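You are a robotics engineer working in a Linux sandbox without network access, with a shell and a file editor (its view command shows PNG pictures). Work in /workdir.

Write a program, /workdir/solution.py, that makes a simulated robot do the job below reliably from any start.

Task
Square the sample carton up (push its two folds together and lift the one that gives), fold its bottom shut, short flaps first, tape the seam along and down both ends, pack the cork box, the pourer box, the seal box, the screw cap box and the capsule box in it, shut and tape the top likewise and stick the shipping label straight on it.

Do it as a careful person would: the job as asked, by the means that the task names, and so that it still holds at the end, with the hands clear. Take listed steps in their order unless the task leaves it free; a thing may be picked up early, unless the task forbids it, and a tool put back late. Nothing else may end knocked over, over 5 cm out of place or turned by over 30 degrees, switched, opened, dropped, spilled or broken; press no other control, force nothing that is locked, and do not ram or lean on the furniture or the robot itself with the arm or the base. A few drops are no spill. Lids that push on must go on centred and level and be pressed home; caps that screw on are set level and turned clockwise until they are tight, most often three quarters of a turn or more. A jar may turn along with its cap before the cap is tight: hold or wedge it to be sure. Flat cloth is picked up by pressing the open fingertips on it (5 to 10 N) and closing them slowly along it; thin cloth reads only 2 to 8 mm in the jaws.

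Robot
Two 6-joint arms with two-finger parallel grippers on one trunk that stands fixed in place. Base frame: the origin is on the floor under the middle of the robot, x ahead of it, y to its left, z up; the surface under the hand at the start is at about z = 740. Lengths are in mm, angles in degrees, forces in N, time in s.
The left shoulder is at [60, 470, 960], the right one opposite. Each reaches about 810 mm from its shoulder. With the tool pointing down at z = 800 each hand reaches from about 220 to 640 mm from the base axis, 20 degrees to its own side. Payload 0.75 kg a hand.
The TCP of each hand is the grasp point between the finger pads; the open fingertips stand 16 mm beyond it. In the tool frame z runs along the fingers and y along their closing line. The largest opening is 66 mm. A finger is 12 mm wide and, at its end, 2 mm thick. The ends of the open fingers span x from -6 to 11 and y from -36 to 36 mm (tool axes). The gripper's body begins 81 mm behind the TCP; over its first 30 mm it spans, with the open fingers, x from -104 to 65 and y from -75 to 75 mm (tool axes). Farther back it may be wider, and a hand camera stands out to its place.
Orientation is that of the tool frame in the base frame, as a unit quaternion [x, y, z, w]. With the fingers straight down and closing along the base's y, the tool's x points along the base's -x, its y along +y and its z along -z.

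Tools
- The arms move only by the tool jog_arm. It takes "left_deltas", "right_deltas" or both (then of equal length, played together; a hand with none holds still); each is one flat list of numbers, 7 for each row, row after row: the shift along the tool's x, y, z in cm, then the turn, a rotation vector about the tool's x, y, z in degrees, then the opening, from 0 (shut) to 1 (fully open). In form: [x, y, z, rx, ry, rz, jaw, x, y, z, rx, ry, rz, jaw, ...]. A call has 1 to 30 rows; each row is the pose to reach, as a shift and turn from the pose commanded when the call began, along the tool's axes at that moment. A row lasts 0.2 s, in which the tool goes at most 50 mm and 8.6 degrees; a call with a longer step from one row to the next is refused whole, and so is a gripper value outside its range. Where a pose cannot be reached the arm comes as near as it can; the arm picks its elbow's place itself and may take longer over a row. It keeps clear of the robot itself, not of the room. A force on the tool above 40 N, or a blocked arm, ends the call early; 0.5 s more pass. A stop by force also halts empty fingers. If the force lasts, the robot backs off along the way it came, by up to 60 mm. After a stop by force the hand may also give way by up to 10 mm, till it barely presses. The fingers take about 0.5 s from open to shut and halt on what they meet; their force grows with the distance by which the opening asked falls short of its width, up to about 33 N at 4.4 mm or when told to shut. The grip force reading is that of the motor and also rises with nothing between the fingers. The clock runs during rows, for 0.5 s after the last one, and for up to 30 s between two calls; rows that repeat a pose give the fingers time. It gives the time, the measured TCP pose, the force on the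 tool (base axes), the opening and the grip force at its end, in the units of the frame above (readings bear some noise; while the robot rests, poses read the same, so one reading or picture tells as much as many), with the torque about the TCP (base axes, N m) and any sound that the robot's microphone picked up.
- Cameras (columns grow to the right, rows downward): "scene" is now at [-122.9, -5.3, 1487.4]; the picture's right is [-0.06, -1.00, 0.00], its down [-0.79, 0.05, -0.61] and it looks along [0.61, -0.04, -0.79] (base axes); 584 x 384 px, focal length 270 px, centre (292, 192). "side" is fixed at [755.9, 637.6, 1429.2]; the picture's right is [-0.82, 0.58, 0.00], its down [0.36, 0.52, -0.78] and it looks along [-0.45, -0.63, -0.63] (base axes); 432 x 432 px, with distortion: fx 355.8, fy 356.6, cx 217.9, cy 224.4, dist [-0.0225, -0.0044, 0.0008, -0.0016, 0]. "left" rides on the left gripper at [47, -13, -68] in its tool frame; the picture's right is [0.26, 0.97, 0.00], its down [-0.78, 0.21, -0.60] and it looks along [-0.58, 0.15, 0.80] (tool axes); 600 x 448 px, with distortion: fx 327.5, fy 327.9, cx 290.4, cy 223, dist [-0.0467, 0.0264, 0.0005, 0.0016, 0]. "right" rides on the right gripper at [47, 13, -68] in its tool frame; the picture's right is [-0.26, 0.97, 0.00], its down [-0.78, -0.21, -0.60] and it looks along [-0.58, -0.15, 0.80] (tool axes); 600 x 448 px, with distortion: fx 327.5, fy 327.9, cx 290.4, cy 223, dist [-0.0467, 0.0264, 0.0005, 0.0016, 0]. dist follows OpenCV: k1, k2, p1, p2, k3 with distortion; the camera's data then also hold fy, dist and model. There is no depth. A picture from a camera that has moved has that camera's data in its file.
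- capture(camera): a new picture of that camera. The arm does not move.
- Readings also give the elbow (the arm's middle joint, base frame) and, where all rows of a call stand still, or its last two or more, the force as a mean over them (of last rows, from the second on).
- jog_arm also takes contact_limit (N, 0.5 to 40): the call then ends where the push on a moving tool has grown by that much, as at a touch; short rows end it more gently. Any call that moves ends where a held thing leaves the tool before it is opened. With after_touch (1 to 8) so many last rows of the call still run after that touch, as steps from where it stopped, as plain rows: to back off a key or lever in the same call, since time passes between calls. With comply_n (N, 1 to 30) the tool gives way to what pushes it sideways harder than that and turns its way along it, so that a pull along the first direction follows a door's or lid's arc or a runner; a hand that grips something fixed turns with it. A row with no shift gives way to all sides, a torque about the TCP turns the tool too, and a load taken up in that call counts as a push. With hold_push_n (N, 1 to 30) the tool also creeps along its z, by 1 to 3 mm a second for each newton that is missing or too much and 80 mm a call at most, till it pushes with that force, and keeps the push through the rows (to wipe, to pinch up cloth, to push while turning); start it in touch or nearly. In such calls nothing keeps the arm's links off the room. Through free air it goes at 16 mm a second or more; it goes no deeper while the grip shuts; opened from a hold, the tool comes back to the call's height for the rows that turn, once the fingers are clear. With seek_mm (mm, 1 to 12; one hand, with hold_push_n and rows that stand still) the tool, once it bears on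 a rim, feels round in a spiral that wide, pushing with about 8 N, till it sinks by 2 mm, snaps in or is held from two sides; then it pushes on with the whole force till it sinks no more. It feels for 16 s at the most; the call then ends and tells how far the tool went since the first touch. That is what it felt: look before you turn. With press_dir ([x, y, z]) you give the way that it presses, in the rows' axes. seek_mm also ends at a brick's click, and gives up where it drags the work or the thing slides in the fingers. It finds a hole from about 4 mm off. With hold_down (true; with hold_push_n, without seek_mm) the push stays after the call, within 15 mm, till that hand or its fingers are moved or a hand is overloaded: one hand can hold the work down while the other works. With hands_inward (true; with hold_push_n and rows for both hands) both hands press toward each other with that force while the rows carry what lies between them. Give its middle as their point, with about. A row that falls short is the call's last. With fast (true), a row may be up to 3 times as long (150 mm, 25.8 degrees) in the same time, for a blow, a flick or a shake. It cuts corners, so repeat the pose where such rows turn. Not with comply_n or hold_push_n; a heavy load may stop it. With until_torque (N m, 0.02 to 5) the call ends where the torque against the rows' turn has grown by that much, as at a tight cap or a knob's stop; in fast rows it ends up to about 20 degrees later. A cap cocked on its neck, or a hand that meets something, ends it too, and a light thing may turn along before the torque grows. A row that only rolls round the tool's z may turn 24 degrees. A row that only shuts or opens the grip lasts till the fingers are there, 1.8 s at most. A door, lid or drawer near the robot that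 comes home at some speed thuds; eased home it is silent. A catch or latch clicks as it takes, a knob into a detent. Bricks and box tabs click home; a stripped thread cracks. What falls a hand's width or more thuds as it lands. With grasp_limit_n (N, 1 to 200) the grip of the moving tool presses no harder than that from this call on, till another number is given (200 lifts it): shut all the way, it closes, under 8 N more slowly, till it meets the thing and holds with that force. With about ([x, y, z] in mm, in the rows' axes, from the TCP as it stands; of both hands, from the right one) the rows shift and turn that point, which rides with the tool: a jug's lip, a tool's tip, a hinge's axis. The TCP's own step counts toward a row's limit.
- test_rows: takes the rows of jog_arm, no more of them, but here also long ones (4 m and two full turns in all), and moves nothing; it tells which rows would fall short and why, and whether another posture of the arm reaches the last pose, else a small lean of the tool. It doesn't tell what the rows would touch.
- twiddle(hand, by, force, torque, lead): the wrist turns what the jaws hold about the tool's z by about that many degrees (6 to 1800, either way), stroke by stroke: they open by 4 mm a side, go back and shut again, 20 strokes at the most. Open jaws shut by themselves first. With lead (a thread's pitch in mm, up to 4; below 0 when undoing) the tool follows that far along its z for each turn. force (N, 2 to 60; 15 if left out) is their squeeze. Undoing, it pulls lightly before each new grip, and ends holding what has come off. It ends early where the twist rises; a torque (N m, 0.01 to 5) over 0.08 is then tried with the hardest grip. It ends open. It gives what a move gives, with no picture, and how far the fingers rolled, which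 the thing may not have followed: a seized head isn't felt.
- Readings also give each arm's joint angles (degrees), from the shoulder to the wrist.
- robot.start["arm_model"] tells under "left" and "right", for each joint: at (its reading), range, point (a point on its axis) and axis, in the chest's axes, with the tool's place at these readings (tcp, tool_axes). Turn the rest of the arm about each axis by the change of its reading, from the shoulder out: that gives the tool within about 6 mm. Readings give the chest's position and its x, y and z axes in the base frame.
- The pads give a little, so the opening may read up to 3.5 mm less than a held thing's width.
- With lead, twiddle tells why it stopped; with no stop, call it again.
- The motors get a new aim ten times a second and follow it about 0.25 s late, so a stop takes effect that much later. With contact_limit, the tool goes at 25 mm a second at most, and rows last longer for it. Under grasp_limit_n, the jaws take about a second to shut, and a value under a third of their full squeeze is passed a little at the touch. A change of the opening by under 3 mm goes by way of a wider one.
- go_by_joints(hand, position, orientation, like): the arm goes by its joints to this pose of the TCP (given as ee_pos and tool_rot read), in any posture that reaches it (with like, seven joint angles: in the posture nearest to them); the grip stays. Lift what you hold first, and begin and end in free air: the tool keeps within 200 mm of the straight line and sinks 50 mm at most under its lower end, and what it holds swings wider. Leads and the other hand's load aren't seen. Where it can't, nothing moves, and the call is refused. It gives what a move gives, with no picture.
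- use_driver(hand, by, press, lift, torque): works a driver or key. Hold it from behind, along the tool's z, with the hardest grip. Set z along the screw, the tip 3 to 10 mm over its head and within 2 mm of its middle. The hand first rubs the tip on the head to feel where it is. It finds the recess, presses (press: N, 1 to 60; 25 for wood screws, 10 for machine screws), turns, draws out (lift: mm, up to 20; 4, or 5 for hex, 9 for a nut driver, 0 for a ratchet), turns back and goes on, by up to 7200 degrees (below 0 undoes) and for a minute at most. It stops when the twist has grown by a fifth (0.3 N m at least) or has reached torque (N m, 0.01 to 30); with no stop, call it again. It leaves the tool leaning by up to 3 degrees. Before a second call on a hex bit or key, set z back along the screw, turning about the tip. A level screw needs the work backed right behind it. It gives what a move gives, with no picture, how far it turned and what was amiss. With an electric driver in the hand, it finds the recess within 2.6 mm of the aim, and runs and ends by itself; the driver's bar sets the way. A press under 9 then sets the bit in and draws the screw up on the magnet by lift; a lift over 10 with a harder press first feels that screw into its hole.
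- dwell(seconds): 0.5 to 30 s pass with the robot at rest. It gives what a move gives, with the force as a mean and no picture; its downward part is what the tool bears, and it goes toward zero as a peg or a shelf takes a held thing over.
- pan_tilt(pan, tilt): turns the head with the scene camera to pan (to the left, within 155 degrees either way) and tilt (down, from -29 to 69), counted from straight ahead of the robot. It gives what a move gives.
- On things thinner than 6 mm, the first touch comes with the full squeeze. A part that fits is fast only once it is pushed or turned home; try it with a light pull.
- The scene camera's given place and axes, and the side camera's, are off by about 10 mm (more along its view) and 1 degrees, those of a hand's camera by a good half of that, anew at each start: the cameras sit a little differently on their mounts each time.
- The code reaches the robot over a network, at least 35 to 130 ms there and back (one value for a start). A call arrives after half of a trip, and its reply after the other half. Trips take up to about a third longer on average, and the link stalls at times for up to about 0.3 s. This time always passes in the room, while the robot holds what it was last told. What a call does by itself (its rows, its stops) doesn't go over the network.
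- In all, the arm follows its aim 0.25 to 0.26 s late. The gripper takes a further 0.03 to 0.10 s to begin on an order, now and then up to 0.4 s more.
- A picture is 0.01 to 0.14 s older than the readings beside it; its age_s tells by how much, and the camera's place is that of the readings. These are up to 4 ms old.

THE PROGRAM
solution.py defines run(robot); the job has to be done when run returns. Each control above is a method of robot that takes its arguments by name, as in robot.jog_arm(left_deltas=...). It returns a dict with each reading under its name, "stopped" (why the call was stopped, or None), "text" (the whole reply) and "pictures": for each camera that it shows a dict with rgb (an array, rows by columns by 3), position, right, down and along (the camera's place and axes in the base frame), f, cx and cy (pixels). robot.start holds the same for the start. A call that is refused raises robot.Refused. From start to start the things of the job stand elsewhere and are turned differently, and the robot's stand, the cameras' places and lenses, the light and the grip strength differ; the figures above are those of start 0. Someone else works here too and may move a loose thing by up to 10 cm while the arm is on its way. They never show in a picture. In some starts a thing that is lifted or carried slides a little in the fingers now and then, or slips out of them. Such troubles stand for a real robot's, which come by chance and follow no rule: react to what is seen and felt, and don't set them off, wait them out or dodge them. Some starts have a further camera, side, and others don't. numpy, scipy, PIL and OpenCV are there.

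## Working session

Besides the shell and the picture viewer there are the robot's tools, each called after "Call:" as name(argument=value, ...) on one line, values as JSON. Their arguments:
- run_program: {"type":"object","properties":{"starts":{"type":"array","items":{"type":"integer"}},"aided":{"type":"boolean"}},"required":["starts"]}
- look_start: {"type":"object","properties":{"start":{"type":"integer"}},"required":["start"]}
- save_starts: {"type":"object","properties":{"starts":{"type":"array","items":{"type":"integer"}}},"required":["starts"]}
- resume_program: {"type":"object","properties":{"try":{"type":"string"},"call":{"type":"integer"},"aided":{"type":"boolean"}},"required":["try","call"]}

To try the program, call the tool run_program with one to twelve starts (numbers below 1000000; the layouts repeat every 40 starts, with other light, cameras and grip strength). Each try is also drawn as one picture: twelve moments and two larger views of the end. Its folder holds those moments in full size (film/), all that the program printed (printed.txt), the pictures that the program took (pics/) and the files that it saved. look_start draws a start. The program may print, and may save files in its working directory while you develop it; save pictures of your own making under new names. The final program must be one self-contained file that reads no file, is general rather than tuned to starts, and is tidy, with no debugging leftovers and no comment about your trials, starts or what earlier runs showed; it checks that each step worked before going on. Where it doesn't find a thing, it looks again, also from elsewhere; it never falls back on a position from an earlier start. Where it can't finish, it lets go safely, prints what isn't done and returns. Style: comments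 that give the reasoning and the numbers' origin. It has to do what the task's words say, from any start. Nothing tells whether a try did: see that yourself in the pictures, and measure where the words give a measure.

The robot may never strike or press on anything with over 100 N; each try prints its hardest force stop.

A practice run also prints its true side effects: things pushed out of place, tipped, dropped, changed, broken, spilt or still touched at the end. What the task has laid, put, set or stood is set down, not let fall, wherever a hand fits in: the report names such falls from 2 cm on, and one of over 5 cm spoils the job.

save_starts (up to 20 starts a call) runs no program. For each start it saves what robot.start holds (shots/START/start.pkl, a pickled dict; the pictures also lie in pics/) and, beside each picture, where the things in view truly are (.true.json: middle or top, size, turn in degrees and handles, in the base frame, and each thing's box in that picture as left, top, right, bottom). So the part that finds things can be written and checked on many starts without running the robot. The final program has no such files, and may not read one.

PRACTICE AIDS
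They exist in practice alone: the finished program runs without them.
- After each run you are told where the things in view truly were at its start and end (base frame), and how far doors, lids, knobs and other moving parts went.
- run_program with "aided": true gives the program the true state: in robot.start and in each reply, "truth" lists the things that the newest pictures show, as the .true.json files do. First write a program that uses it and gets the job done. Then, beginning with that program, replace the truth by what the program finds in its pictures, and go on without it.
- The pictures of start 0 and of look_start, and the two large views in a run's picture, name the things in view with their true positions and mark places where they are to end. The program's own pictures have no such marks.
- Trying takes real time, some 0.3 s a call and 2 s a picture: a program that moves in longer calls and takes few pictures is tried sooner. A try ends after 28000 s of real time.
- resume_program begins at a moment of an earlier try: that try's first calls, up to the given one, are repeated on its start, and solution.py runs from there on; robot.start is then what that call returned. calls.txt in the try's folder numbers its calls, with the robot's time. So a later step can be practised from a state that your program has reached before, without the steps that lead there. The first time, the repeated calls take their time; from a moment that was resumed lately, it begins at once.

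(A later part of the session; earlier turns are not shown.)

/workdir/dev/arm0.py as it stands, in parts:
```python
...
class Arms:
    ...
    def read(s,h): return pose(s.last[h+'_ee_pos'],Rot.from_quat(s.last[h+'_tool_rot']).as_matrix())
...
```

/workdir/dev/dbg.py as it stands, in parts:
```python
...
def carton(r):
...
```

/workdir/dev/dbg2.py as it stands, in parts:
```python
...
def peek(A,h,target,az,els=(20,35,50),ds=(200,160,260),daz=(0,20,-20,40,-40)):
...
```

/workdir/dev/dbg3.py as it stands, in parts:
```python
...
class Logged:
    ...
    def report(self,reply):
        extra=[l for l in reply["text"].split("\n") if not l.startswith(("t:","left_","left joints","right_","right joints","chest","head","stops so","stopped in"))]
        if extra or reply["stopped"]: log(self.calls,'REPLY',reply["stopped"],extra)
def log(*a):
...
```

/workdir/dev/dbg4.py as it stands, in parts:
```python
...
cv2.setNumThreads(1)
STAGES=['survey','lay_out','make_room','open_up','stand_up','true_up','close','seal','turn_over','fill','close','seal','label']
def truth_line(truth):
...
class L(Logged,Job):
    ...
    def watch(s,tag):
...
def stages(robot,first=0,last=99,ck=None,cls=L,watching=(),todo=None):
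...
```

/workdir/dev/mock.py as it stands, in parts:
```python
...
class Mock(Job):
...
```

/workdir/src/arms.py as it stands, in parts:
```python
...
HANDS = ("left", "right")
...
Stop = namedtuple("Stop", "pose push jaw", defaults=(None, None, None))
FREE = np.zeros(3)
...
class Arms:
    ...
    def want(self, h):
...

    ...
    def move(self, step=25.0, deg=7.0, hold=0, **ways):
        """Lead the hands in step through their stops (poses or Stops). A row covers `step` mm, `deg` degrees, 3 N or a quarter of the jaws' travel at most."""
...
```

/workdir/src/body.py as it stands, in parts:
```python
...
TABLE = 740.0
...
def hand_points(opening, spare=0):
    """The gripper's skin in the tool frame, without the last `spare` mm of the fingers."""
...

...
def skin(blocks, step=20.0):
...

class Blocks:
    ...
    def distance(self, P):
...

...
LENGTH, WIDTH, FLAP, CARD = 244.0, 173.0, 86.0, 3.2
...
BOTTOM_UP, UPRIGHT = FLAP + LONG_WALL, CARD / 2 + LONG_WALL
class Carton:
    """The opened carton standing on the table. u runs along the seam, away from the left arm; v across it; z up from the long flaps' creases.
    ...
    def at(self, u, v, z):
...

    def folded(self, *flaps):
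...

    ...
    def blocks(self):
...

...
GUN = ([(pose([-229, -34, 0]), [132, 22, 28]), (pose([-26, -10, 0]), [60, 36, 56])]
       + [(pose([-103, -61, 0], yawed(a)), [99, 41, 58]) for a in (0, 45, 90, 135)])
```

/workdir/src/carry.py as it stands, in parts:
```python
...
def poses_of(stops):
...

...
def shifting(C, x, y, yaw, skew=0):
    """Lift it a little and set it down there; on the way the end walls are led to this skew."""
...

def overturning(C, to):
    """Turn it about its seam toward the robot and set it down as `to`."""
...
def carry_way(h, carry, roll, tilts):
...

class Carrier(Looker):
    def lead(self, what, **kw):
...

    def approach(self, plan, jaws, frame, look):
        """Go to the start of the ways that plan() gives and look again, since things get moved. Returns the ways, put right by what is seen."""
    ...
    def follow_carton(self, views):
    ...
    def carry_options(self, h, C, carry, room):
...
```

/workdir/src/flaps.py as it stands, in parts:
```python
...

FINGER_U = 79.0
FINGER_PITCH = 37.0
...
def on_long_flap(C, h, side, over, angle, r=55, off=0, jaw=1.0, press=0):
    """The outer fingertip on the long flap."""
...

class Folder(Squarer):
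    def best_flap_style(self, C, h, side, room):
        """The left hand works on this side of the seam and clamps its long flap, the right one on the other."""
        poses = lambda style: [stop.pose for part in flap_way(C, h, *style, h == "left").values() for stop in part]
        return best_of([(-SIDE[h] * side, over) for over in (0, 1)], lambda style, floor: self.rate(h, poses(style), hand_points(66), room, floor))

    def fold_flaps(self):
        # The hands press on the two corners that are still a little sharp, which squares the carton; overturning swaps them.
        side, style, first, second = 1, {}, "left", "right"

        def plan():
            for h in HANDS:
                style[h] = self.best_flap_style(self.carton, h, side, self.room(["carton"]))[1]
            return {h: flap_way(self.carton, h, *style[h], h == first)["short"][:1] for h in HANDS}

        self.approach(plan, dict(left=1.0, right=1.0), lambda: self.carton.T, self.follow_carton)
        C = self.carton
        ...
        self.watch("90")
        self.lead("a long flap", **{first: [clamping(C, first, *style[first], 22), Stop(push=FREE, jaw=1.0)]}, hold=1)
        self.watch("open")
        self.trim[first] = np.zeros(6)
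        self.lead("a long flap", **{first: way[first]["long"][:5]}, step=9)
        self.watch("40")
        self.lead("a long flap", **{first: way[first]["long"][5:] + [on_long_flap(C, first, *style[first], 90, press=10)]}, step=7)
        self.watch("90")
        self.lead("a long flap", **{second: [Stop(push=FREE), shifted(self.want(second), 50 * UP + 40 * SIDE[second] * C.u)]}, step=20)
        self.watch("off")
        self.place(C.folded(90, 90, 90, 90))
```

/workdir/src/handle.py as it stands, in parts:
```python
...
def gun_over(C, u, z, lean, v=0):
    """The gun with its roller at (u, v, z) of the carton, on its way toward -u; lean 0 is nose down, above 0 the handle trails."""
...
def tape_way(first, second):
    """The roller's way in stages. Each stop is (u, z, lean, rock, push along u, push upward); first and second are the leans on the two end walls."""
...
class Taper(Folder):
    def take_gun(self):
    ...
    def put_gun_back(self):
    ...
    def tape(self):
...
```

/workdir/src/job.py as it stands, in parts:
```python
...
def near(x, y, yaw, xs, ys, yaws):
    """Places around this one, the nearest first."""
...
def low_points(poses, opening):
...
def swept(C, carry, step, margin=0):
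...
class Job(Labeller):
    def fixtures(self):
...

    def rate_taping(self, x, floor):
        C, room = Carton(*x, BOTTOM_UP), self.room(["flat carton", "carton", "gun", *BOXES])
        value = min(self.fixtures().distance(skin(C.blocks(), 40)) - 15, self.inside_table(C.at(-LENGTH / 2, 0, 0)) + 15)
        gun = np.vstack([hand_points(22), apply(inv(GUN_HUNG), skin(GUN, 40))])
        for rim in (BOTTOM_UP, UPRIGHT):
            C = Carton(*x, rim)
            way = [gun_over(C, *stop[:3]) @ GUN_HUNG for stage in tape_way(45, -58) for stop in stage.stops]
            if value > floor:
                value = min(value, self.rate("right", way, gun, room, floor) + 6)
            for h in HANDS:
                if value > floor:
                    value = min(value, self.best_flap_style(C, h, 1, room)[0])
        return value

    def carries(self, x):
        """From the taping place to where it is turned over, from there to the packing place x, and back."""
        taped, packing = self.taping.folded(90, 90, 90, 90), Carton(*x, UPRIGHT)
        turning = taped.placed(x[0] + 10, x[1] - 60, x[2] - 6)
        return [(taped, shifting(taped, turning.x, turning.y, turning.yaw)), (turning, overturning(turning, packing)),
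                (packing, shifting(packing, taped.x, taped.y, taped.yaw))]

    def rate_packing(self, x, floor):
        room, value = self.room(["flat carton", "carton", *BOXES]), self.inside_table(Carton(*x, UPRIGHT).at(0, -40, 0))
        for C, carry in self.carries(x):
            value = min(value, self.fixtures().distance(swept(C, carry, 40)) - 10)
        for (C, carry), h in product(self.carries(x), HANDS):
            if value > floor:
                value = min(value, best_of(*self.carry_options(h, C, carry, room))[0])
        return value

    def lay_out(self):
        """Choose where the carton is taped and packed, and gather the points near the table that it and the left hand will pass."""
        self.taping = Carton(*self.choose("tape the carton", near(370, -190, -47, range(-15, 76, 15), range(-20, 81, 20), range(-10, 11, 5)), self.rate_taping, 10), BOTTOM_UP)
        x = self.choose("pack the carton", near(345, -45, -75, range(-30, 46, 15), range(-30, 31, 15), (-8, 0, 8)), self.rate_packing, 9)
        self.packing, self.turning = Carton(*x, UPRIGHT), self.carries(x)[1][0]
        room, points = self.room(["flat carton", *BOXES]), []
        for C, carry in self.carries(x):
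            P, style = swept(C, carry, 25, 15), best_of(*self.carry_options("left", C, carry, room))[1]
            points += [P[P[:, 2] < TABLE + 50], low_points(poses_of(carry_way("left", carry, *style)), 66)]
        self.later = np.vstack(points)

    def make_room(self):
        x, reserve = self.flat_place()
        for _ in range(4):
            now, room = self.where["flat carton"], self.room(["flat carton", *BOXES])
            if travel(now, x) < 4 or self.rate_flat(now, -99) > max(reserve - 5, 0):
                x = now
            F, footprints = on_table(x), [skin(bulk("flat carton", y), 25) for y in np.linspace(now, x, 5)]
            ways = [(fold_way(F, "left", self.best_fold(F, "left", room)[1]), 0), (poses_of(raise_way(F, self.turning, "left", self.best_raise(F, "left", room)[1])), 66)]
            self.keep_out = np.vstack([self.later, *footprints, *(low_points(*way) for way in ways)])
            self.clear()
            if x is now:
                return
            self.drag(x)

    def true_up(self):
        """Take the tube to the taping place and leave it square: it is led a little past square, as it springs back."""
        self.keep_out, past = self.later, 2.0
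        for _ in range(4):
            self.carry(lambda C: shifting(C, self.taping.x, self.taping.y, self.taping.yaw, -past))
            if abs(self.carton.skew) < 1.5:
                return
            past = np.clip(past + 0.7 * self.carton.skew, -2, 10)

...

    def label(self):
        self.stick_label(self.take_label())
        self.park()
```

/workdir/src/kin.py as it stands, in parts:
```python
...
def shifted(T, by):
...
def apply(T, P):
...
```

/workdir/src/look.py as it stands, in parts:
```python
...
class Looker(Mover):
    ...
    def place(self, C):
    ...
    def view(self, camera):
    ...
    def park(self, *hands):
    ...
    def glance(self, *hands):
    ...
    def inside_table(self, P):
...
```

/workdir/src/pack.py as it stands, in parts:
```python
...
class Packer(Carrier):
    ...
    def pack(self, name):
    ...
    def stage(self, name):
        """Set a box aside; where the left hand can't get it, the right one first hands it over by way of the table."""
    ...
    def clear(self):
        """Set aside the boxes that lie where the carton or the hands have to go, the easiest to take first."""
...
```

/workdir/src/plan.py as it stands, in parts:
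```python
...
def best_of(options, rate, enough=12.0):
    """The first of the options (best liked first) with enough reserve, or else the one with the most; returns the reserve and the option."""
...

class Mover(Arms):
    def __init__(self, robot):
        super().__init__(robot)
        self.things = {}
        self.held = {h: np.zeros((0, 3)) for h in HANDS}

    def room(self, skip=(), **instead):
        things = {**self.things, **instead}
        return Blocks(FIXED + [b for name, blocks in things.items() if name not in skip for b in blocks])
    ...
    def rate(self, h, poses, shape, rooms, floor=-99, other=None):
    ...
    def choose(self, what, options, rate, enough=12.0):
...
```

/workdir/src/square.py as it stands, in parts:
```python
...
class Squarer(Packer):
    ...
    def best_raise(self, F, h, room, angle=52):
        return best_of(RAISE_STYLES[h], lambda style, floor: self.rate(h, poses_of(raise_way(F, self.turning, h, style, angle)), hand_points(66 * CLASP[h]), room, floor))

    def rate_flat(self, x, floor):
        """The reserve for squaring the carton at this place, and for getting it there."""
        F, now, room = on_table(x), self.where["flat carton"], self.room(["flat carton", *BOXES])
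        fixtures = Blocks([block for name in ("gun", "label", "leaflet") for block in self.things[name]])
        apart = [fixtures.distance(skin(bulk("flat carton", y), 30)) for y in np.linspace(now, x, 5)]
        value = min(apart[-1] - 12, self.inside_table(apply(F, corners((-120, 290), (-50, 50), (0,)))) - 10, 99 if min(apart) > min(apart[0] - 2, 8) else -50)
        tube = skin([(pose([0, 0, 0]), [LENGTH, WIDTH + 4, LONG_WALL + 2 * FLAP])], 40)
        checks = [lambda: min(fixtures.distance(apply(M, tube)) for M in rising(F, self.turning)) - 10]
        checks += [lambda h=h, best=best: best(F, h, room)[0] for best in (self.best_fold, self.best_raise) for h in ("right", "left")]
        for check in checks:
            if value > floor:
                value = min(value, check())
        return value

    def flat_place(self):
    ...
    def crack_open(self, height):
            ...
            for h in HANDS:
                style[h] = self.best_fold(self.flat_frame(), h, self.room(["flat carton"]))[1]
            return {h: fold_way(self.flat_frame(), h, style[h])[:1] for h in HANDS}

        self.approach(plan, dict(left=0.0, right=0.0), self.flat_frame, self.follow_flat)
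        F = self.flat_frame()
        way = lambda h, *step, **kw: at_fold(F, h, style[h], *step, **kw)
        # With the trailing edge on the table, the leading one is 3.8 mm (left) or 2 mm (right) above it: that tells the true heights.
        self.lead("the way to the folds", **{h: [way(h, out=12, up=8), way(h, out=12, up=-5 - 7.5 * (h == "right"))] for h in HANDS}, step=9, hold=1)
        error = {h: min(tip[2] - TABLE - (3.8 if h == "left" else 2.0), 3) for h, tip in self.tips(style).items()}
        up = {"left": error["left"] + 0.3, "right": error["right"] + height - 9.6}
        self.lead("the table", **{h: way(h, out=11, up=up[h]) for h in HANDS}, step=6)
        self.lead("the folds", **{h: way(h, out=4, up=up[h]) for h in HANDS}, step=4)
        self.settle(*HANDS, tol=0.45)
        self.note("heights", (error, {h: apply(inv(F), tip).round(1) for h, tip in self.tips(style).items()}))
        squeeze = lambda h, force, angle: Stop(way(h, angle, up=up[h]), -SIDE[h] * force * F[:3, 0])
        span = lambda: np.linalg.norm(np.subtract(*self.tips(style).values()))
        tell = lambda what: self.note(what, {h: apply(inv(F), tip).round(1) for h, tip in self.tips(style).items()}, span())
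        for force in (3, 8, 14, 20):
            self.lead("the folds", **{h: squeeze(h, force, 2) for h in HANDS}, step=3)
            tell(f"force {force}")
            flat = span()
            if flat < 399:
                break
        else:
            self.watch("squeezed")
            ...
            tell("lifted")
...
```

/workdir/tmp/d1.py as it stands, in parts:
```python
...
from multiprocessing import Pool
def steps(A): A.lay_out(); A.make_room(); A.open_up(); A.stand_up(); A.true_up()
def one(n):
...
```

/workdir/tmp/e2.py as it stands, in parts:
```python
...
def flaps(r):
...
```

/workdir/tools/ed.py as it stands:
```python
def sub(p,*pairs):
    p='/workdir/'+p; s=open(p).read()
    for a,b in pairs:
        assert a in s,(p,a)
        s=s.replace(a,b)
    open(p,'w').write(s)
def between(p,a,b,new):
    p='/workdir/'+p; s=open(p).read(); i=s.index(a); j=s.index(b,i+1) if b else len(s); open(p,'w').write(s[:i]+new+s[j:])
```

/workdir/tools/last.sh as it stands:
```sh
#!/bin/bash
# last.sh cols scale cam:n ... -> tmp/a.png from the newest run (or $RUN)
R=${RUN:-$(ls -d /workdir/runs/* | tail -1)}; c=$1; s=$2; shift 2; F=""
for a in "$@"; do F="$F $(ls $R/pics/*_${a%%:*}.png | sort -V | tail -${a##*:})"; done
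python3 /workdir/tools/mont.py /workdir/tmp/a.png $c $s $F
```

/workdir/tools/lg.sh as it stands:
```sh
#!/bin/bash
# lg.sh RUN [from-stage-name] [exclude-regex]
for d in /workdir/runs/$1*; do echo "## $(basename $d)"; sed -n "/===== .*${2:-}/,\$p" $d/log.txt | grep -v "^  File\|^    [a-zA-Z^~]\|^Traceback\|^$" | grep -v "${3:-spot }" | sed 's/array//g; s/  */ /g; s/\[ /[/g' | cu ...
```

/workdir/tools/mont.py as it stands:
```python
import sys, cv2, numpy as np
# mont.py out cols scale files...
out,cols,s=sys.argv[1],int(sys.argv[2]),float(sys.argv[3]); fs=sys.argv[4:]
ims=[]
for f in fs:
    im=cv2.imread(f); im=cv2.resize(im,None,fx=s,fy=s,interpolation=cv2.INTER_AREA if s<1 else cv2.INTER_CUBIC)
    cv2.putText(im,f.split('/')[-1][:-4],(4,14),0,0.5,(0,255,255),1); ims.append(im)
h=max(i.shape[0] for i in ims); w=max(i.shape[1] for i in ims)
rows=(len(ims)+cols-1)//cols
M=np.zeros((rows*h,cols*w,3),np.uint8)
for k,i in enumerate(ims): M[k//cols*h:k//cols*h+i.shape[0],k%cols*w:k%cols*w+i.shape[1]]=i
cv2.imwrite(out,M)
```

```bash
cd /workdir && tools/lg.sh 067 open_up 'spot \|rolling'
```

```text
## 067_start1
88 ===== 3 open_up t 180.4 cpu 12
97 REPLY stopped in row 9 (right hand): the force on the tool passed its limit at 40 N (the readings are from after the stop); the commanded pose is now the measured one 
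 ~~~~~~~~~~~~~~~^^
arms.Stuck: the way to the folds does not give
## 067_start10
71 ===== 3 open_up t 149.9 cpu 10
87 v30 heights ({'left': -0.0987490810196503, 'right': -0.5515752993406977}, {'left': ([-124.1, -9.2, 3.5]), 'right': ([293.5, -9.4, 11. ])}) None
88 v30 force 3 {'left': ([-118.7, -16.3, 5.4]), 'right': ([290.7, -9.1, 11.3])} 409.6
89 v30 force 8 {'left': ([-116.7, -11.1, 9.2]), 'right': ([292.7, -8.8, 11.4])} 409.3
90 v30 force 14 {'left': ([-115.2, -4. , 11.4]), 'right': ([293.3, -9.9, 12.1])} 408.6
91 v30 force 20 {'left': ([-114.6, 3. , 15.4]), 'right': ([293.3, -11.4, 12.9])} 408.2
92 watch squeezed lF[-3,-16,0] rF[1,22,-4] c[426, -254, 754] yaw -89.7 tilt 89.5 th 5.7 [0, 0, 0, 0]
93 v31 lifted {'left': ([-113.6, 2.7, 16.3]), 'right': ([283.2, -9. , 67.3])} 400.2
94 watch lifted lF[-4,-10,0] rF[1,16,-5] c[427, -249, 782] yaw -89.6 tilt 89.7 th 24.7 [0, 0, 0, 0]
108 v40 carton [408.4 -170.5 -86. 46.6] 73.0
108 true c[414, -230, 806] yaw -85.9 tilt 89.9 th 46.4 [0, 0, 0, 0]
108 ===== 4 stand_up t 198.2 cpu 11
115 v43 carton [407.3 -172.1 -85.7 46.3] 73.6
115 true c[415, -231, 805] yaw -86.0 tilt 89.8 th 46.4 [0, 0, 0, 0]
117 watch raising lF[-3,0,3] rF[4,14,-4] c[410, -175, 836] yaw -85.5 tilt 89.1 th 88.6 [0, 0, 0, 0]
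119 watch raising lF[-3,-1,1] rF[4,13,-4] c[404, -165, 922] yaw -85.0 tilt 53.8 th 89.7 [0, 0, 0, 0]
121 watch raising lF[-2,-1,1] rF[-2,11,-4] c[364, -112, 897] yaw -79.0 tilt 0.8 th 88.1 [0, 0, 0, 0]
123 watch raising lF[-2,-1,2] rF[-2,11,-4] c[364, -111, 881] yaw -79.1 tilt 1.2 th 88.5 [0, 0, 0, 0]
125 watch raising lF[-2,4,3] rF[0,3,-3] c[361, -109, 876] yaw -78.8 tilt 0.0 th 86.9 [0, 0, 0, 0]
128 v51 carton [358.5 -109.8 -78.1 3.4 0.4 -0.3 -0. 0.1] 78.4
128 true c[361, -109, 876] yaw -78.8 tilt 0.0 th 86.9 [0, 0, 0, 0]
128 ===== 5 true_up t 224.3 cpu 12
128 v51 carry the carton (0, (50, 50, 50)) 13.5
128 v51 carry the carton (0, (35, 35, 35)) 22.3
136 v54 carton [357.9 -110.4 -76.4 0.5 2.4 0.6 0. 0.5] 69.6
136 true c[361, -110, 876] yaw -78.8 tilt 0.0 th 86.9 [0, 0, 0, 0]
138 watch carrying lF[0,1,1] rF[0,3,1] c[322, -118, 877] yaw -59.3 tilt 0.5 th 67.9 [0, 0, 0, 0]
140 watch carrying lF[0,0,0] rF[0,2,0] c[361, -197, 876] yaw -30.7 tilt 0.2 th 45.6 [0, 0, 0, 0]
142 watch carrying lF[-1,0,0] rF[-1,1,0] c[361, -197, 876] yaw -30.1 tilt 0.2 th 46.5 [0, 0, 0, 0]
144 watch carrying lF[-1,2,1] rF[0,0,0] c[361, -197, 876] yaw -30.4 tilt 0.1 th 47.9 [0, 0, 0, 0]
147 v61 carton [363.1 -191.1 -29.9 32.8 -0.1 -1.5 -1.4 1.1] 39.8
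147 true c[361, -197, 876] yaw -30.4 tilt 0.1 th 48.0 [0, 0, 0, 0]
150 v63 carton [358.3 -197.9 -30.3 41.3 -1.4 0.6 0.6 -0.5] 86.7
150 true c[361, -197, 876] yaw -30.0 tilt 0.1 th 48.0 [0, 0, 0, 0]
150 v63 carry the carton (0, (50, 50, 50)) 13.5
150 v63 carry the carton (0, (35, 35, 35)) 23.8
158 v66 carton [357.9 -196.4 -30.1 40.9 1. 1.2 -1.6 2. ] 82.7
158 true c[362, -197, 876] yaw -30.4 tilt 0.1 th 48.0 [0, 0, 0, 0]
160 watch carrying lF[1,-1,0] rF[-2,3,1] c[365, -194, 876] yaw -23.0 tilt 0.2 th 43.3 [0, 0, 0, 0]
162 watch carrying lF[-1,2,1] rF[1,1,1] c[361, -191, 876] yaw -25.4 tilt 0.1 th 51.0 [0, 0, 0, 0]
164 watch carrying lF[-1,1,0] rF[0,0,1] c[361, -191, 876] yaw -25.4 tilt 0.1 th 51.0 [0, 0, 0, 0]
166 watch carrying lF[-2,2,2] rF[1,0,1] c[362, -192, 876] yaw -25.4 tilt 0.1 th 51.0 [0, 0, 0, 0]
169 v73 carton [358.9 -192.6 -25.4 37.8 0.5 3.7 -0.7 -0.7] 82.1
169 true c[362, -192, 876] yaw -25.4 tilt 0.1 th 51.0 [0, 0, 0, 0]
169 v73 carry the carton (0, (50, 50, 50)) 13.5
169 v73 carry the carton (0, (35, 35, 35)) 23.8
177 v76 carton [358.4 -189.6 -24.6 37.9 0.5 1.1 -1.4 2.9] 76.1
177 true c[362, -192, 876] yaw -25.4 tilt 0.1 th 51.0 [0, 0, 0, 0]
179 watch carrying lF[2,-1,0] rF[-3,5,1] c[362, -191, 880] yaw -21.0 tilt 2.9 th 48.4 [0, 0, 0, 0]
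181 watch carrying lF[-1,1,1] rF[1,1,1] c[358, -191, 876] yaw -23.0 tilt 0.1 th 55.6 [0, 0, 0, 0]
183 watch carrying lF[-1,0,0] rF[1,1,1] c[358, -191, 876] yaw -22.7 tilt 0.1 th 55.7 [0, 0, 0, 0]
185 watch carrying lF[-1,2,2] rF[1,0,1] c[358, -191, 876] yaw -22.7 tilt 0.1 th 55.7 [0, 0, 0, 0]
188 v83 carton [356.1 -193.5 -22.8 32.3 -0.5 -0.5 -0.6 -0.9] 85.3
188 true c[358, -191, 876] yaw -22.7 tilt 0.1 th 55.7 [0, 0, 0, 0]
188 v83 carry the carton (0, (35, 35, 35)) 14.2
188 v83 carry the carton (0, (35, 35, 35)) 23.8
196 v86 carton [354.5 -190.7 -22.2 33.2 0.8 0.7 -1.9 2.1] 69.1
196 true c[358, -192, 876] yaw -22.7 tilt 0.1 th 55.7 [0, 0, 0, 0]
198 watch carrying lF[5,-6,-3] rF[-3,6,0] c[357, -192, 879] yaw -20.6 tilt 1.5 th 55.4 [0, 0, 0, 0]
200 watch carrying lF[4,-5,-2] rF[-2,9,0] c[372, -192, 885] yaw -56.3 tilt 5.5 th 99.6 [0, 0, 0, 0]
202 watch carrying lF[5,-7,-4] rF[-2,10,-2] c[372, -193, 877] yaw -56.0 tilt 0.9 th 99.7 [0, 0, 0, 0]
204 watch carrying lF[0,-1,-1] rF[3,1,1] c[372, -190, 876] yaw -52.1 tilt 0.0 th 86.0 [0, 0, 0, 0]
207 v93 carton [370.2 -195.1 -51.7 2.2 -1.2 0.8 0.1 -3. ] 60.6
207 true c[372, -190, 876] yaw -52.1 tilt 0.0 th 86.0 [0, 0, 0, 0]
207 ===== 6 close t 304.3 cpu 22
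214 v96 carton [369.9 -191.3 -52.1 6.4 3.3 0.8 0.4 -0.4] 89.4
214 true c[372, -190, 876] yaw -52.1 tilt 0.1 th 86.0 [0, 0, 0, 0]
216 watch down lF[-1,0,0] rF[0,0,-1] c[370, -190, 876] yaw -46.3 tilt 0.3 th 39.8 [1, 2, 0, 0]
220 watch settled lF[-1,2,0] rF[0,-1,0] c[369, -192, 877] yaw -45.8 tilt 0.1 th 38.9 [1, 1, 0, 0]
222 watch clamp lF[-2,4,0] rF[0,-1,0] c[369, -192, 877] yaw -45.9 tilt 0.3 th 39.2 [1, 1, 0, 0]
224 watch turned lF[1,1,-5] rF[0,0,0] c[364, -192, 876] yaw -40.3 tilt 0.1 th 39.9 [2, 1, 0, 0]
226 watch 40 lF[0,1,-4] rF[1,2,-4] c[389, -176, 879] yaw -14.8 tilt 2.1 th 37.4 [1, 2, 0, 0]
228 watch 90 lF[0,2,-4] rF[-6,4,-8] c[359, -189, 878] yaw -16.7 tilt 1.3 th 50.7 [1, 2, 0, 0]
230 watch open lF[-1,0,-3] rF[-6,5,-8] c[360, -191, 878] yaw -16.7 tilt 1.6 th 49.3 [1, 2, 0, 1]
232 watch 40 lF[-7,-1,0] rF[-6,5,-8] c[367, -204, 878] yaw -16.7 tilt 2.0 th 38.7 [1, 2, -3, 0]
234 watch 90 lF[-1,2,1] rF[-6,5,-8] c[369, -209, 876] yaw -17.8 tilt 0.3 th 36.2 [1, 3, -3, -1]
236 watch off lF[-1,2,1] rF[0,1,-2] c[400, -222, 902] yaw -29.9 tilt 19.9 th 55.5 [1, 2, -3, -1]
237 REPLY stopped in row 8 (right hand): the held thing left the tool; the commanded pose is now the measured one []
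 ~~~~~~~~~~~~~~~^^
 ~~~~~~~~~^^^^^^^^^^^^^^^^^^^^^^^^^^^^^^^^^^^^^^^^^^^^^^^^^
arms.Stuck: the right arm met something on its way: stopped in row 8 (right hand): the held thing left the tool; the commanded pose is now the measured one
## 067_start4
73 ===== 3 open_up t 157.8 cpu 10
90 v30 heights ({'left': 3, 'right': -1.5718736065190342}, {'left': ([-124. , -9.2, 5.7]), 'right': ([294.2, -34.6, 9.9])}) None
91 v30 force 3 {'left': ([-117.5, -8.9, 10. ]), 'right': ([288.9, -34. , 10.2])} 407.1
92 v30 force 8 {'left': ([-108. , -9.5, 16.3]), 'right': ([277. , -33. , 11.9])} 385.8
117 v36 heights ({'left': 0.9585293804697814, 'right': -1.9776774360216223}, {'left': ([-123.8, -8.7, 5. ]), 'right': ([294.1, -9.3, 10.2])}) None
118 v36 force 3 {'left': ([-120.6, -17.9, 5.2]), 'right': ([289.8, -9.1, 10.2])} 410.6
119 v36 force 8 {'left': ([-118.7, -17. , 6.8]), 'right': ([291.3, -11.4, 10.4])} 410.1
120 v36 force 14 {'left': ([-116.6, -14.3, 8.4]), 'right': ([293.3, -12.8, 10.2])} 409.8
121 v36 force 20 {'left': ([-112.2, -5.7, 13. ]), 'right': ([297.1, -13.8, 10.8])} 409.4
122 watch squeezed lF[2,-17,-1] rF[-1,25,-5] c[395, -171, 750] yaw -79.3 tilt 89.7 th 3.6 [0, 0, 0, 0]
123 v37 lifted {'left': ([-112.1, -3.1, 13.6]), 'right': ([288.7, -13.7, 58.6])} 403.5
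124 watch lifted lF[0,-11,0] rF[-1,19,-1] c[396, -167, 775] yaw -79.6 tilt 89.7 th 20.9 [0, 0, 0, 0]
138 v46 carton [372.6 -84.7 -78. 59. ] 80.8
138 true c[381, -122, 816] yaw -77.5 tilt 90.0 th 58.8 [0, 0, 0, 0]
138 ===== 4 stand_up t 229.0 cpu 11
146 v49 carton [372.5 -82.3 -77.9 59. ] 76.1
146 true c[381, -122, 816] yaw -77.4 tilt 90.0 th 58.8 [0, 0, 0, 0]
148 watch raising lF[2,-7,1] rF[-2,9,0] c[372, -81, 830] yaw -77.6 tilt 90.0 th 89.4 [0, 0, 0, 0]
150 watch raising lF[2,-9,0] rF[-1,8,-1] c[372, -82, 917] yaw -79.6 tilt 54.3 th 89.0 [0, 0, 0, 0]
152 watch raising lF[4,-11,-2] rF[-3,7,-1] c[358, -100, 892] yaw -79.6 tilt 3.6 th 89.4 [0, 0, 0, 0]
154 watch raising lF[4,-11,-3] rF[-3,8,-3] c[360, -101, 882] yaw -79.6 tilt 2.8 th 89.1 [0, 0, 0, 0]
156 watch raising lF[2,-1,1] rF[-2,-2,0] c[356, -96, 876] yaw -78.6 tilt 0.0 th 85.8 [0, 0, 0, 0]
159 v57 carton [356.7 -101.8 -77.9 5.3 1.4 0. 0. -0.6] 72.4
159 true c[356, -96, 876] yaw -78.6 tilt 0.0 th 85.8 [0, 0, 0, 0]
159 ===== 5 true_up t 258.2 cpu 13
159 v57 carry the carton (0, (50, 50, 50)) 13.5
159 v57 carry the carton (0, (35, 35, 35)) 22.8
168 v60 carton [356.1 -100.5 -79.1 5.7 1.4 -0.4 0. 0.1] 67.2
168 true c[356, -97, 876] yaw -78.6 tilt 0.0 th 85.8 [0, 0, 0, 0]
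170 watch carrying lF[0,-1,0] rF[-4,-1,3] c[320, -102, 877] yaw -60.5 tilt 0.9 th 66.2 [0, 0, 0, 0]
172 watch carrying lF[-2,-1,-1] rF[-1,1,3] c[354, -185, 880] yaw -36.2 tilt 6.2 th 26.4 [1, 0, 0, 0]
174 watch carrying lF[-2,0,-1] rF[-3,0,3] c[354, -186, 880] yaw -36.2 tilt 5.8 th 25.8 [1, 0, 0, 0]
176 watch carrying lF[0,-1,-1] rF[-1,-1,4] c[363, -163, 876] yaw -33.5 tilt 0.0 th 50.9 [1, 0, 0, 0]
179 v67 carton [365.3 -172.2 -36.3 35.3 -0.7 4.8 -1.2 -1.1] 47.2
179 true c[363, -163, 876] yaw -33.5 tilt 0.0 th 50.9 [1, 0, 0, 0]
182 v69 carton [363.5 -168.3 -34.7 37.7 1.1 2.3 -2.3 -2.5] 56.8
182 true c[362, -162, 876] yaw -33.2 tilt 0.1 th 50.9 [1, 0, 0, 0]
182 v69 carry the carton (0, (50, 50, 50)) 13.5
182 v69 carry the carton (0, (35, 35, 35)) 24.2
190 v72 carton [364.2 -166.4 -33.6 37.8 0.8 -0.1 -0.7 2. ] 72.2
190 true c[363, -163, 876] yaw -33.5 tilt 0.1 th 50.9 [1, 0, 0, 0]
192 watch carrying lF[1,-3,-1] rF[-2,4,0] c[363, -164, 876] yaw -26.2 tilt 0.2 th 48.0 [1, 0, 0, 0]
194 watch carrying lF[0,0,-1] rF[1,1,1] c[364, -180, 876] yaw -21.2 tilt 0.1 th 51.3 [1, 0, 0, 0]
196 watch carrying lF[0,0,0] rF[0,1,1] c[364, -181, 876] yaw -21.2 tilt 0.1 th 51.3 [1, 0, 0, 0]
198 watch carrying lF[-1,2,0] rF[2,0,0] c[364, -181, 876] yaw -21.2 tilt 0.2 th 51.3 [1, 0, 0, 0]
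201 v79 carton [368. -185.7 -21.3 38.5 0.2 2.1 -2.4 -2.2] 79.9
201 true c[364, -181, 876] yaw -21.2 tilt 0.2 th 51.3 [1, 0, 0, 0]
201 v79 carry the carton (0, (42, 42, 42)) 13.5
201 v79 carry the carton (0, (35, 35, 35)) 24.2
208 v82 carton [365.4 -184.6 -21.5 36.9 1.2 -0.2 -0.4 2.3] 77.4
208 true c[364, -181, 876] yaw -21.2 tilt 0.2 th 51.3 [1, 0, 0, 0]
210 watch carrying lF[2,-2,0] rF[-2,4,0] c[364, -180, 877] yaw -15.5 tilt 0.3 th 46.4 [1, 0, 0, 0]
212 watch carrying lF[1,-1,-1] rF[1,1,0] c[367, -174, 876] yaw -15.2 tilt 0.1 th 48.2 [1, 0, 0, 0]
214 watch carrying lF[0,-1,-1] rF[1,1,0] c[367, -174, 876] yaw -15.2 tilt 0.1 th 48.2 [1, 0, 0, 0]
216 watch carrying lF[-1,1,1] rF[0,1,1] c[367, -175, 876] yaw -15.2 tilt 0.1 th 48.2 [1, 0, 0, 0]
219 v89 carton [370.4 -179.4 -15.7 40.8 5.4 2.3 -2.1 -1.2] 81.8
219 true c[367, -175, 876] yaw -15.2 tilt 0.1 th 48.2 [1, 0, 0, 0]
219 v89 carry the carton (0, (35, 35, 35)) 13.3
219 v89 carry the carton (0, (35, 35, 35)) 19.9
227 v92 carton [368.1 -179. -15.6 40.2 0.8 -0.6 -1. 2.1] 64.1
227 true c[367, -174, 876] yaw -15.2 tilt 0.1 th 48.2 [1, 0, 0, 0]
229 watch carrying lF[5,-10,-3] rF[-1,2,0] c[364, -171, 876] yaw -8.5 tilt 0.1 th 43.1 [1, 0, 0, 0]
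231 watch carrying lF[4,-9,-3] rF[3,1,0] c[362, -168, 876] yaw -11.5 tilt 0.2 th 47.0 [1, 0, 0, 0]
233 watch carrying lF[5,-11,-4] rF[2,1,0] c[362, -168, 876] yaw -11.5 tilt 0.2 th 47.0 [1, 0, 0, 0]
235 watch carrying lF[5,-10,-4] rF[3,0,0] c[363, -169, 876] yaw -11.5 tilt 0.1 th 47.0 [1, 0, 0, 0]
238 v99 carton [363.4 -172.6 -11.6 42. -1.7 1.1 -1.4 -1.7] 73.2
238 true c[363, -169, 876] yaw -11.5 tilt 0.1 th 47.0 [1, 0, 0, 0]
238 ===== 6 close t 341.8 cpu 24
 ~~~~~~~~~~~~~~~^^
arms.Stuck: the right hand cannot reach [450. -281. 992.]
```

```bash
cd /workdir && export OMP_NUM_THREADS=1 OPENBLAS_NUM_THREADS=1
tail -12 runs/067_start1/log.txt | cut -c1-200 | head -3; grep -n "spot\|plan\|square the\|drag" runs/067_start1/log.txt | tail -8; tail -3 runs/067_start1/calls.txt | cut -c1-400; cat > tmp/d6.py <<'E'
import sys; sys.path[:0]=['/workdir/dev']
from mock import *
A=Mock(8); room=A.room(["flat carton", "carton", "gun", *BOXES]); T=Carton(365,-190,-47,BOTTOM_UP,[88,88,48,48])
for x in product((335,355,375),(-150,-120,-90),(-85,-92,-100)):
    C=Carton(*x,BOTTOM_UP); S=C.folded(88,88,48,48)
    r=lambda C,carry:[round(best_of(*A.carry_options(h,C,carry,room))[0]) for h in HANDS]
    print(x,[round(A.best_flap_style(C,h,-1,room)[0]) for h in HANDS],r(S,shifting(S,T.x,T.y,T.yaw)),r(S,overturning(S,Carton(345,-55,-75,UPRIGHT))))
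E
python tmp/d6.py; tools/last.sh 2 1 scene:1 right:1 2>/dev/null; RUN=/workdir/runs/067_start1 tools/last.sh 2 1 scene:1 right:1
```

```text
  File "/workdir/dev/dbg4.py", line 31, in stages
    try: getattr(A,name)()
         ~~~~~~~~~~~~~~~^^
18:57 v23 square the carton [ 400.  -60. -100.] 11.8
19:63 v25 spot cork [453. 154. 118.] 98.2
24:75 v27 spot cork [459. 438.  90.] 92.0
25:75 v27 drag the carton (0, 0, 65, 0) 21.5
26:75 v27 drag the carton (0, -25, 50, 180) 16.3
27:84 v30 spot flat carton [474. -62. -86.] 69.6
28:88 v33 spot flat carton [406. -57. -99.] 81.9
30:96 v36 spot flat carton [406. -57. -98.] 85.5
95 196.1 s capture
96 196.2 s capture
97 198.5 s jog_arm
(335, -150, -85) [12, 47] [16, 22] [15, 32]
(335, -150, -92) [21, 40] [16, 22] [15, 20]
(335, -150, -100) [30, 25] [16, 13] [15, 3]
(335, -120, -85) [13, 50] [14, 22] [15, 33]
(335, -120, -92) [22, 44] [15, 22] [15, 21]
(335, -120, -100) [33, 30] [15, 15] [15, 2]
(335, -90, -85) [14, 50] [13, 22] [15, 32]
(335, -90, -92) [23, 43] [14, 22] [15, 23]
(335, -90, -100) [34, 34] [14, 20] [15, 3]
(355, -150, -85) [15, 46] [16, 22] [15, 32]
(355, -150, -92) [24, 49] [17, 22] [15, 29]
(355, -150, -100) [28, 34] [17, 13] [15, 13]
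(355, -120, -85) [15, 48] [15, 22] [15, 32]
(355, -120, -92) [24, 48] [15, 22] [15, 30]
(355, -120, -100) [32, 39] [16, 14] [15, 12]
(355, -90, -85) [16, 47] [13, 22] [15, 32]
(355, -90, -92) [26, 44] [14, 22] [15, 32]
(355, -90, -100) [35, 35] [15, 16] [15, 12]
(375, -150, -85) [17, 45] [17, 22] [15, 32]
(375, -150, -92) [26, 51] [17, 22] [15, 33]
(375, -150, -100) [25, 43] [17, 22] [15, 18]
(375, -120, -85) [17, 45] [15, 22] [15, 31]
(375, -120, -92) [27, 49] [16, 22] [15, 33]
(375, -120, -100) [29, 41] [16, 22] [15, 19]
(375, -90, -85) [18, 44] [14, 22] [15, 31]
(375, -90, -92) [28, 46] [15, 22] [15, 33]
(375, -90, -100) [33, 37] [15, 22] [15, 20]
```

View /workdir/runs/067_start1/film.png

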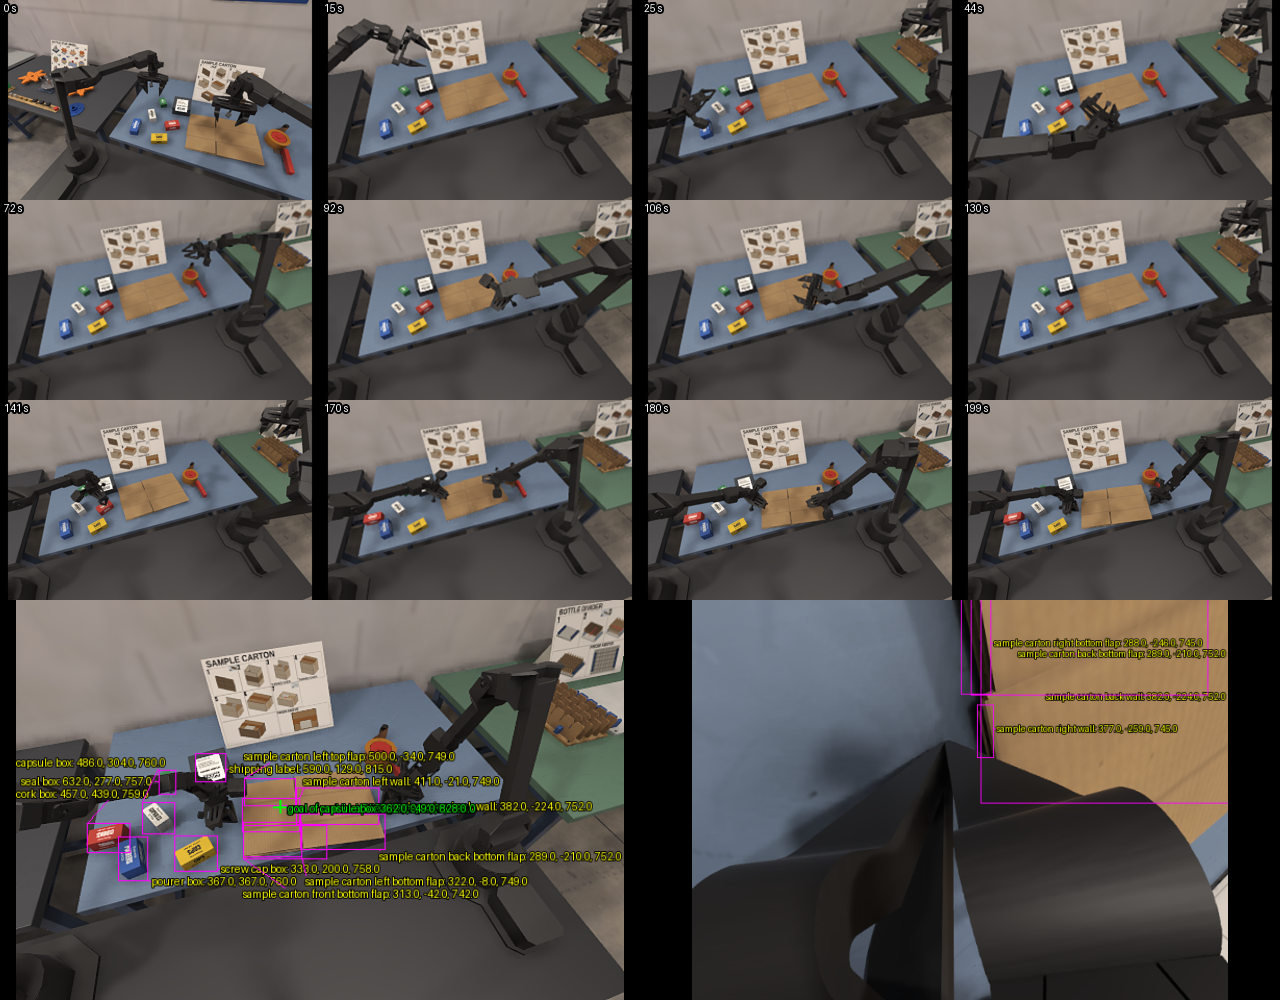

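```bash
cd /workdir && export OMP_NUM_THREADS=1 OPENBLAS_NUM_THREADS=1 && python - <<'E'
import sys; sys.path.insert(0,'tools')
from ed import *
sub('src/flaps.py',("side, style, first, second = 1, {}","side, style, first, second = 1 if self.carton.rim == UPRIGHT else -1, {}"))
s=open('src/flaps.py').read()
s=s.replace('''class Folder(''','''def pressing_way(C, over):
    """The left hand comes down astride the seam, a fingertip on each long flap."""
    on = on_long_flap(C, "left", 1, over, 90).pose
    return [Stop(shifted(on, z * UP), -force * UP, 1.0) for z, force in ((90, 0), (55, 0), (40, 1), (0, 4), (0, 10))]

class Folder(''')
s+='''
    def best_press(self, C, room):
        return best_of((0, 1), lambda over, floor: self.rate("left", poses_of(pressing_way(C, over)), hand_points(66), room, floor))

    def press_shut(self):
        plan = lambda: {"left": pressing_way(self.carton, self.best_press(self.carton, self.room(["carton"]))[1])}
        self.lead("the long flaps", **self.approach(plan, dict(left=1.0), lambda: self.carton.T, self.follow_carton), step=8)
        self.place(self.carton.folded(90, 90, 90, 90))
        self.watch("pressed")

    def unhand(self, *flaps):
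        """Take the left hand off the flaps, which are then expected to stand like this."""
        self.lead("the flaps", left=[Stop(push=FREE), shifted(self.want("left"), 90 * UP)], step=14)
        self.place(self.carton.folded(*flaps))
        self.follow_carton(self.glance(*HANDS))
'''
s=s.replace("FINGER_U = 79.0","SPRUNG = (87, 87, 48, 48)\nFINGER_U = 79.0").replace("shifted(self.want(second), 50 * UP + 40","shifted(self.want(second), 90 * UP + 40")
open('src/flaps.py','w').write(s)
sub('src/square.py',("self.turning","self.folding"),("self.place(self.folding.folded(0, 0, 0, 0))","self.place(self.folding)"),
 ('''**{h: [way(h, out=12, up=8), way(h, out=12, up=-5 - 7.5 * (h == "right"))] for h in HANDS}, step=9, hold=1)
''','''**{h: way(h, out=12, up=6 - 7.5 * (h == "right")) for h in HANDS}, step=12)
        self.move(**{h: Stop(way(h, out=12, up=-2.5 - 7.5 * (h == "right")), -2 * UP) for h in HANDS}, step=2.5, hold=1)
'''),("**{h: way(h, out=11, up=up[h]) for h in HANDS}","**{h: Stop(way(h, out=11, up=up[h]), FREE) for h in HANDS}"),
 ("if flat < 399:","if flat < 401:"))
between('src/job.py','    def rate_taping','    def make_room','''    def rate_taping(self, x, floor):
        C, room = Carton(*x, BOTTOM_UP), self.room(["flat carton", "carton", "gun", *BOXES])
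        value = min(self.fixtures().distance(skin(C.blocks(), 40)) - 15, self.inside_table(C.at(-LENGTH / 2, 0, 0)) + 15)
        gun, upright = np.vstack([hand_points(22), apply(inv(GUN_HUNG), skin(GUN, 40))]), Carton(*x, UPRIGHT)
        ways = [[gun_over(D, *stop[:3]) @ GUN_HUNG for stage in tape_way(45, -58) for stop in stage.stops] for D in (C, upright)]
        checks = [lambda way=way: self.rate("right", way, gun, room, floor) + 6 for way in ways] + [lambda: self.best_press(C, room)[0]]
        return least(value, floor, checks + [lambda h=h: self.best_flap_style(upright, h, 1, room)[0] for h in HANDS])

    def rate_carries(self, carries, value, floor):
        room = self.room(["flat carton", "carton", *BOXES])
        checks = [lambda c=c: self.fixtures().distance(swept(*c, 40)) - 10 for c in carries]
        return least(value, floor, checks + [lambda c=c, h=h: best_of(*self.carry_options(h, *c, room))[0] for c in carries for h in HANDS])

    def to_taping(self, C):
        return shifting(C, self.taping.x, self.taping.y, self.taping.yaw)

    def rate_folding(self, x, floor):
        C, room = Carton(*x, BOTTOM_UP, SPRUNG), self.room(["flat carton", "carton", *BOXES])
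        value = least(self.inside_table(C.at(0, -WIDTH / 2, 0)), floor, [lambda h=h: self.best_flap_style(C, h, -1, room)[0] for h in HANDS])
        return self.rate_carries([(C, self.to_taping(C))], value, floor)

    def packing_carries(self, x):
        taped, packing = self.folding.folded(90, 90, 90, 90), Carton(*x, UPRIGHT)
        return [(taped, overturning(taped, packing)), (packing, self.to_taping(packing))]

    def rate_packing(self, x, floor):
        return self.rate_carries(self.packing_carries(x), self.inside_table(Carton(*x, UPRIGHT).at(0, -40, 0)), floor)

    def lay_out(self):
        """Choose where the carton is taped, folded and packed, and gather the points near the table that it and the left hand will pass."""
        self.taping = Carton(*self.choose("tape the carton", near(370, -190, -47, range(-15, 76, 15), range(-20, 81, 20), range(-10, 11, 5)), self.rate_taping, 10), BOTTOM_UP)
        self.folding = Carton(*self.choose("fold the carton", near(360, -130, -90, range(-30, 61, 15), range(-30, 31, 15), (-5, 0, 5)), self.rate_folding, 10), BOTTOM_UP)
        x = self.choose("pack the carton", near(345, -45, -75, range(-30, 46, 15), range(-30, 31, 15), (-8, 0, 8)), self.rate_packing, 8)
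        self.packing, room, points = Carton(*x, UPRIGHT), self.room(["flat carton", *BOXES]), []
        for C, carry in [(self.folding, self.to_taping(self.folding)), *self.packing_carries(x)]:
            P, style = swept(C, carry, 25, 15), best_of(*self.carry_options("left", C, carry, room))[1]
            points += [P[P[:, 2] < TABLE + 50], low_points(poses_of(carry_way("left", carry, *style)), 66)]
        self.later = np.vstack(points)

''')
between('src/job.py','    def true_up','    def label(','''    def close_bottom(self):
        self.keep_out = self.later
        self.fold_flaps()
        self.unhand(*SPRUNG)

    def shift(self):
        self.carry(self.to_taping)

    def seal(self):
        self.follow_carton([self.peek("right", self.carton.at(60, 0, -30), (260, 400)), self.view("scene")])
        self.take_gun()
        self.tape()
        self.put_gun_back()
        self.unhand(90, 90, 90, 90)

    def turn_over(self):
        self.clear()
        self.carry(lambda C: shifting(C, self.folding.x, self.folding.y, self.folding.yaw))
        self.carry(lambda C: overturning(C, self.packing))

    def fill(self):
        self.park("right")
        for name in BOXES:
            self.pack(name)

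''')
sub('src/job.py',("self.turning","self.folding"))
sub('src/plan.py',("class Mover(",'''def least(value, floor, checks):
    """The least of value and what the checks give; they are costly, so it stops once that is down to the floor."""
    for check in checks:
        if value > floor:
            value = min(value, check())
    return value

class Mover('''))
sub('src/square.py',('''        for check in checks:
            if value > floor:
                value = min(value, check())
        return value
''','''        return least(value, floor, checks)
'''))
sub('dev/dbg4.py',("'stand_up','true_up','close','seal','turn_over','fill','close','seal','label'","'stand_up','close_bottom','shift','press_shut','seal','turn_over','fill','shift','fold_flaps','seal','label'"))
sub('dev/dbg3.py',('''        if extra or reply["stopped"]: log''','''        big={h:reply[h+'_force'] for h in HANDS if np.linalg.norm(reply[h+'_force'])>28}
        if big: log(self.calls,'  force',big)
        if extra or reply["stopped"]: log'''))
sub('tmp/d1.py',("A.true_up()","A.close_bottom(); A.shift(); A.press_shut(); A.seal(); A.turn_over(); A.fill(); A.shift(); A.fold_flaps(); A.seal(); A.label()"),("'P',","'B',*g('fold the'),'P',"))
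E
time python tmp/d1.py 8 2>&1 | tail -32 | cut -c1-200
```

```text
   tape the carton [ 355 -190  -47] 10.9
   fold the carton [ 360 -130  -90] 15.5
   pack the carton [345 -45 -75] 8.2
   square the carton [ 445. -165.  -90.] 12.7
   pick pourer Grip(end=0, tilt=42, lean=0, slack=17) 7.1
   set the pourer box aside ((400, 340, 0), Grip(end=0, tilt=42, lean=0, slack=8)) 9.8
   pick cork Grip(end=0, tilt=0, lean=0, slack=17) 14.0
   set the cork box aside ((520, 340, 60), Grip(end=0, tilt=0, lean=0, slack=8)) 11.6
   heights ({'left': -4.529709940470639e-14, 'right': 0.0}, {'left': array([-124.,  -35.,    4.]), 'right': array([293.9, -35. ,  11. ])}) None
   force 3 {'left': array([-120.,  -35.,    4.]), 'right': array([289.9, -35. ,  11. ])} 410.0
   force 8 {'left': array([-120.,  -35.,    4.]), 'right': array([289.9, -35. ,  11. ])} 410.0
   force 14 {'left': array([-120.,  -35.,    4.]), 'right': array([289.9, -35. ,  11. ])} 410.0
   force 20 {'left': array([-120.,  -35.,    4.]), 'right': array([289.9, -35. ,  11. ])} 410.0
   lifted {'left': array([-120.,  -35.,    4.]), 'right': array([279.7, -35. ,  63.2])} 404.1
   carry the carton (0, (50, 50, 50)) 15.5
   carry the carton (0, (35, 35, 35)) 23.5
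   steady the carton (-70, -60, 35, 0) 26.7
   carry the carton (0, (50, 50, 50)) 15.5
   carry the carton (0, (35, 35, 35)) 23.5
   carry the carton (180, (25, 0, -38)) 14.8
   carry the carton (180, (25, 0, -38)) 32.7
   pick cork Grip(end=0, tilt=33, lean=0, slack=17) 7.1
   pick pourer Grip(end=0, tilt=40, lean=0, slack=17) 8.4
   pick seal Grip(end=1, tilt=-20, lean=0, slack=17) 3.8
   pick screw cap Grip(end=0, tilt=0, lean=0, slack=17) 12.0
   pick capsule Grip(end=0, tilt=0, lean=0, slack=17) 16.0
   carry the carton (0, (58, 58, 58)) 8.2
   carry the carton (0, (35, 35, 35)) 16.3
   steady the carton (-70, -60, 35, 180) 21.8
   take the label (0, -90, 16) -1.9
   press the label (160, 55, 0) 16.7
8 16s 157 T [355,-190,-47]:11 B [360,-130,-90]:16 P [345,-45,-75]:8 F [445,-165,-90]:13 S [400,340,0]:10 [520,340,60]:12 
real	0m16.751s
user	0m16.503s
sys	0m0.101s
```

```bash
cd /workdir && cat > solution.py <<'E'
import sys; sys.path[:0]=['/workdir/dev']
from dbg4 import *
def run(robot):
    stages(robot,0,9,watching=('close_bottom','shift','press_shut','turn_over'))
E
```

```text
(no output)
```

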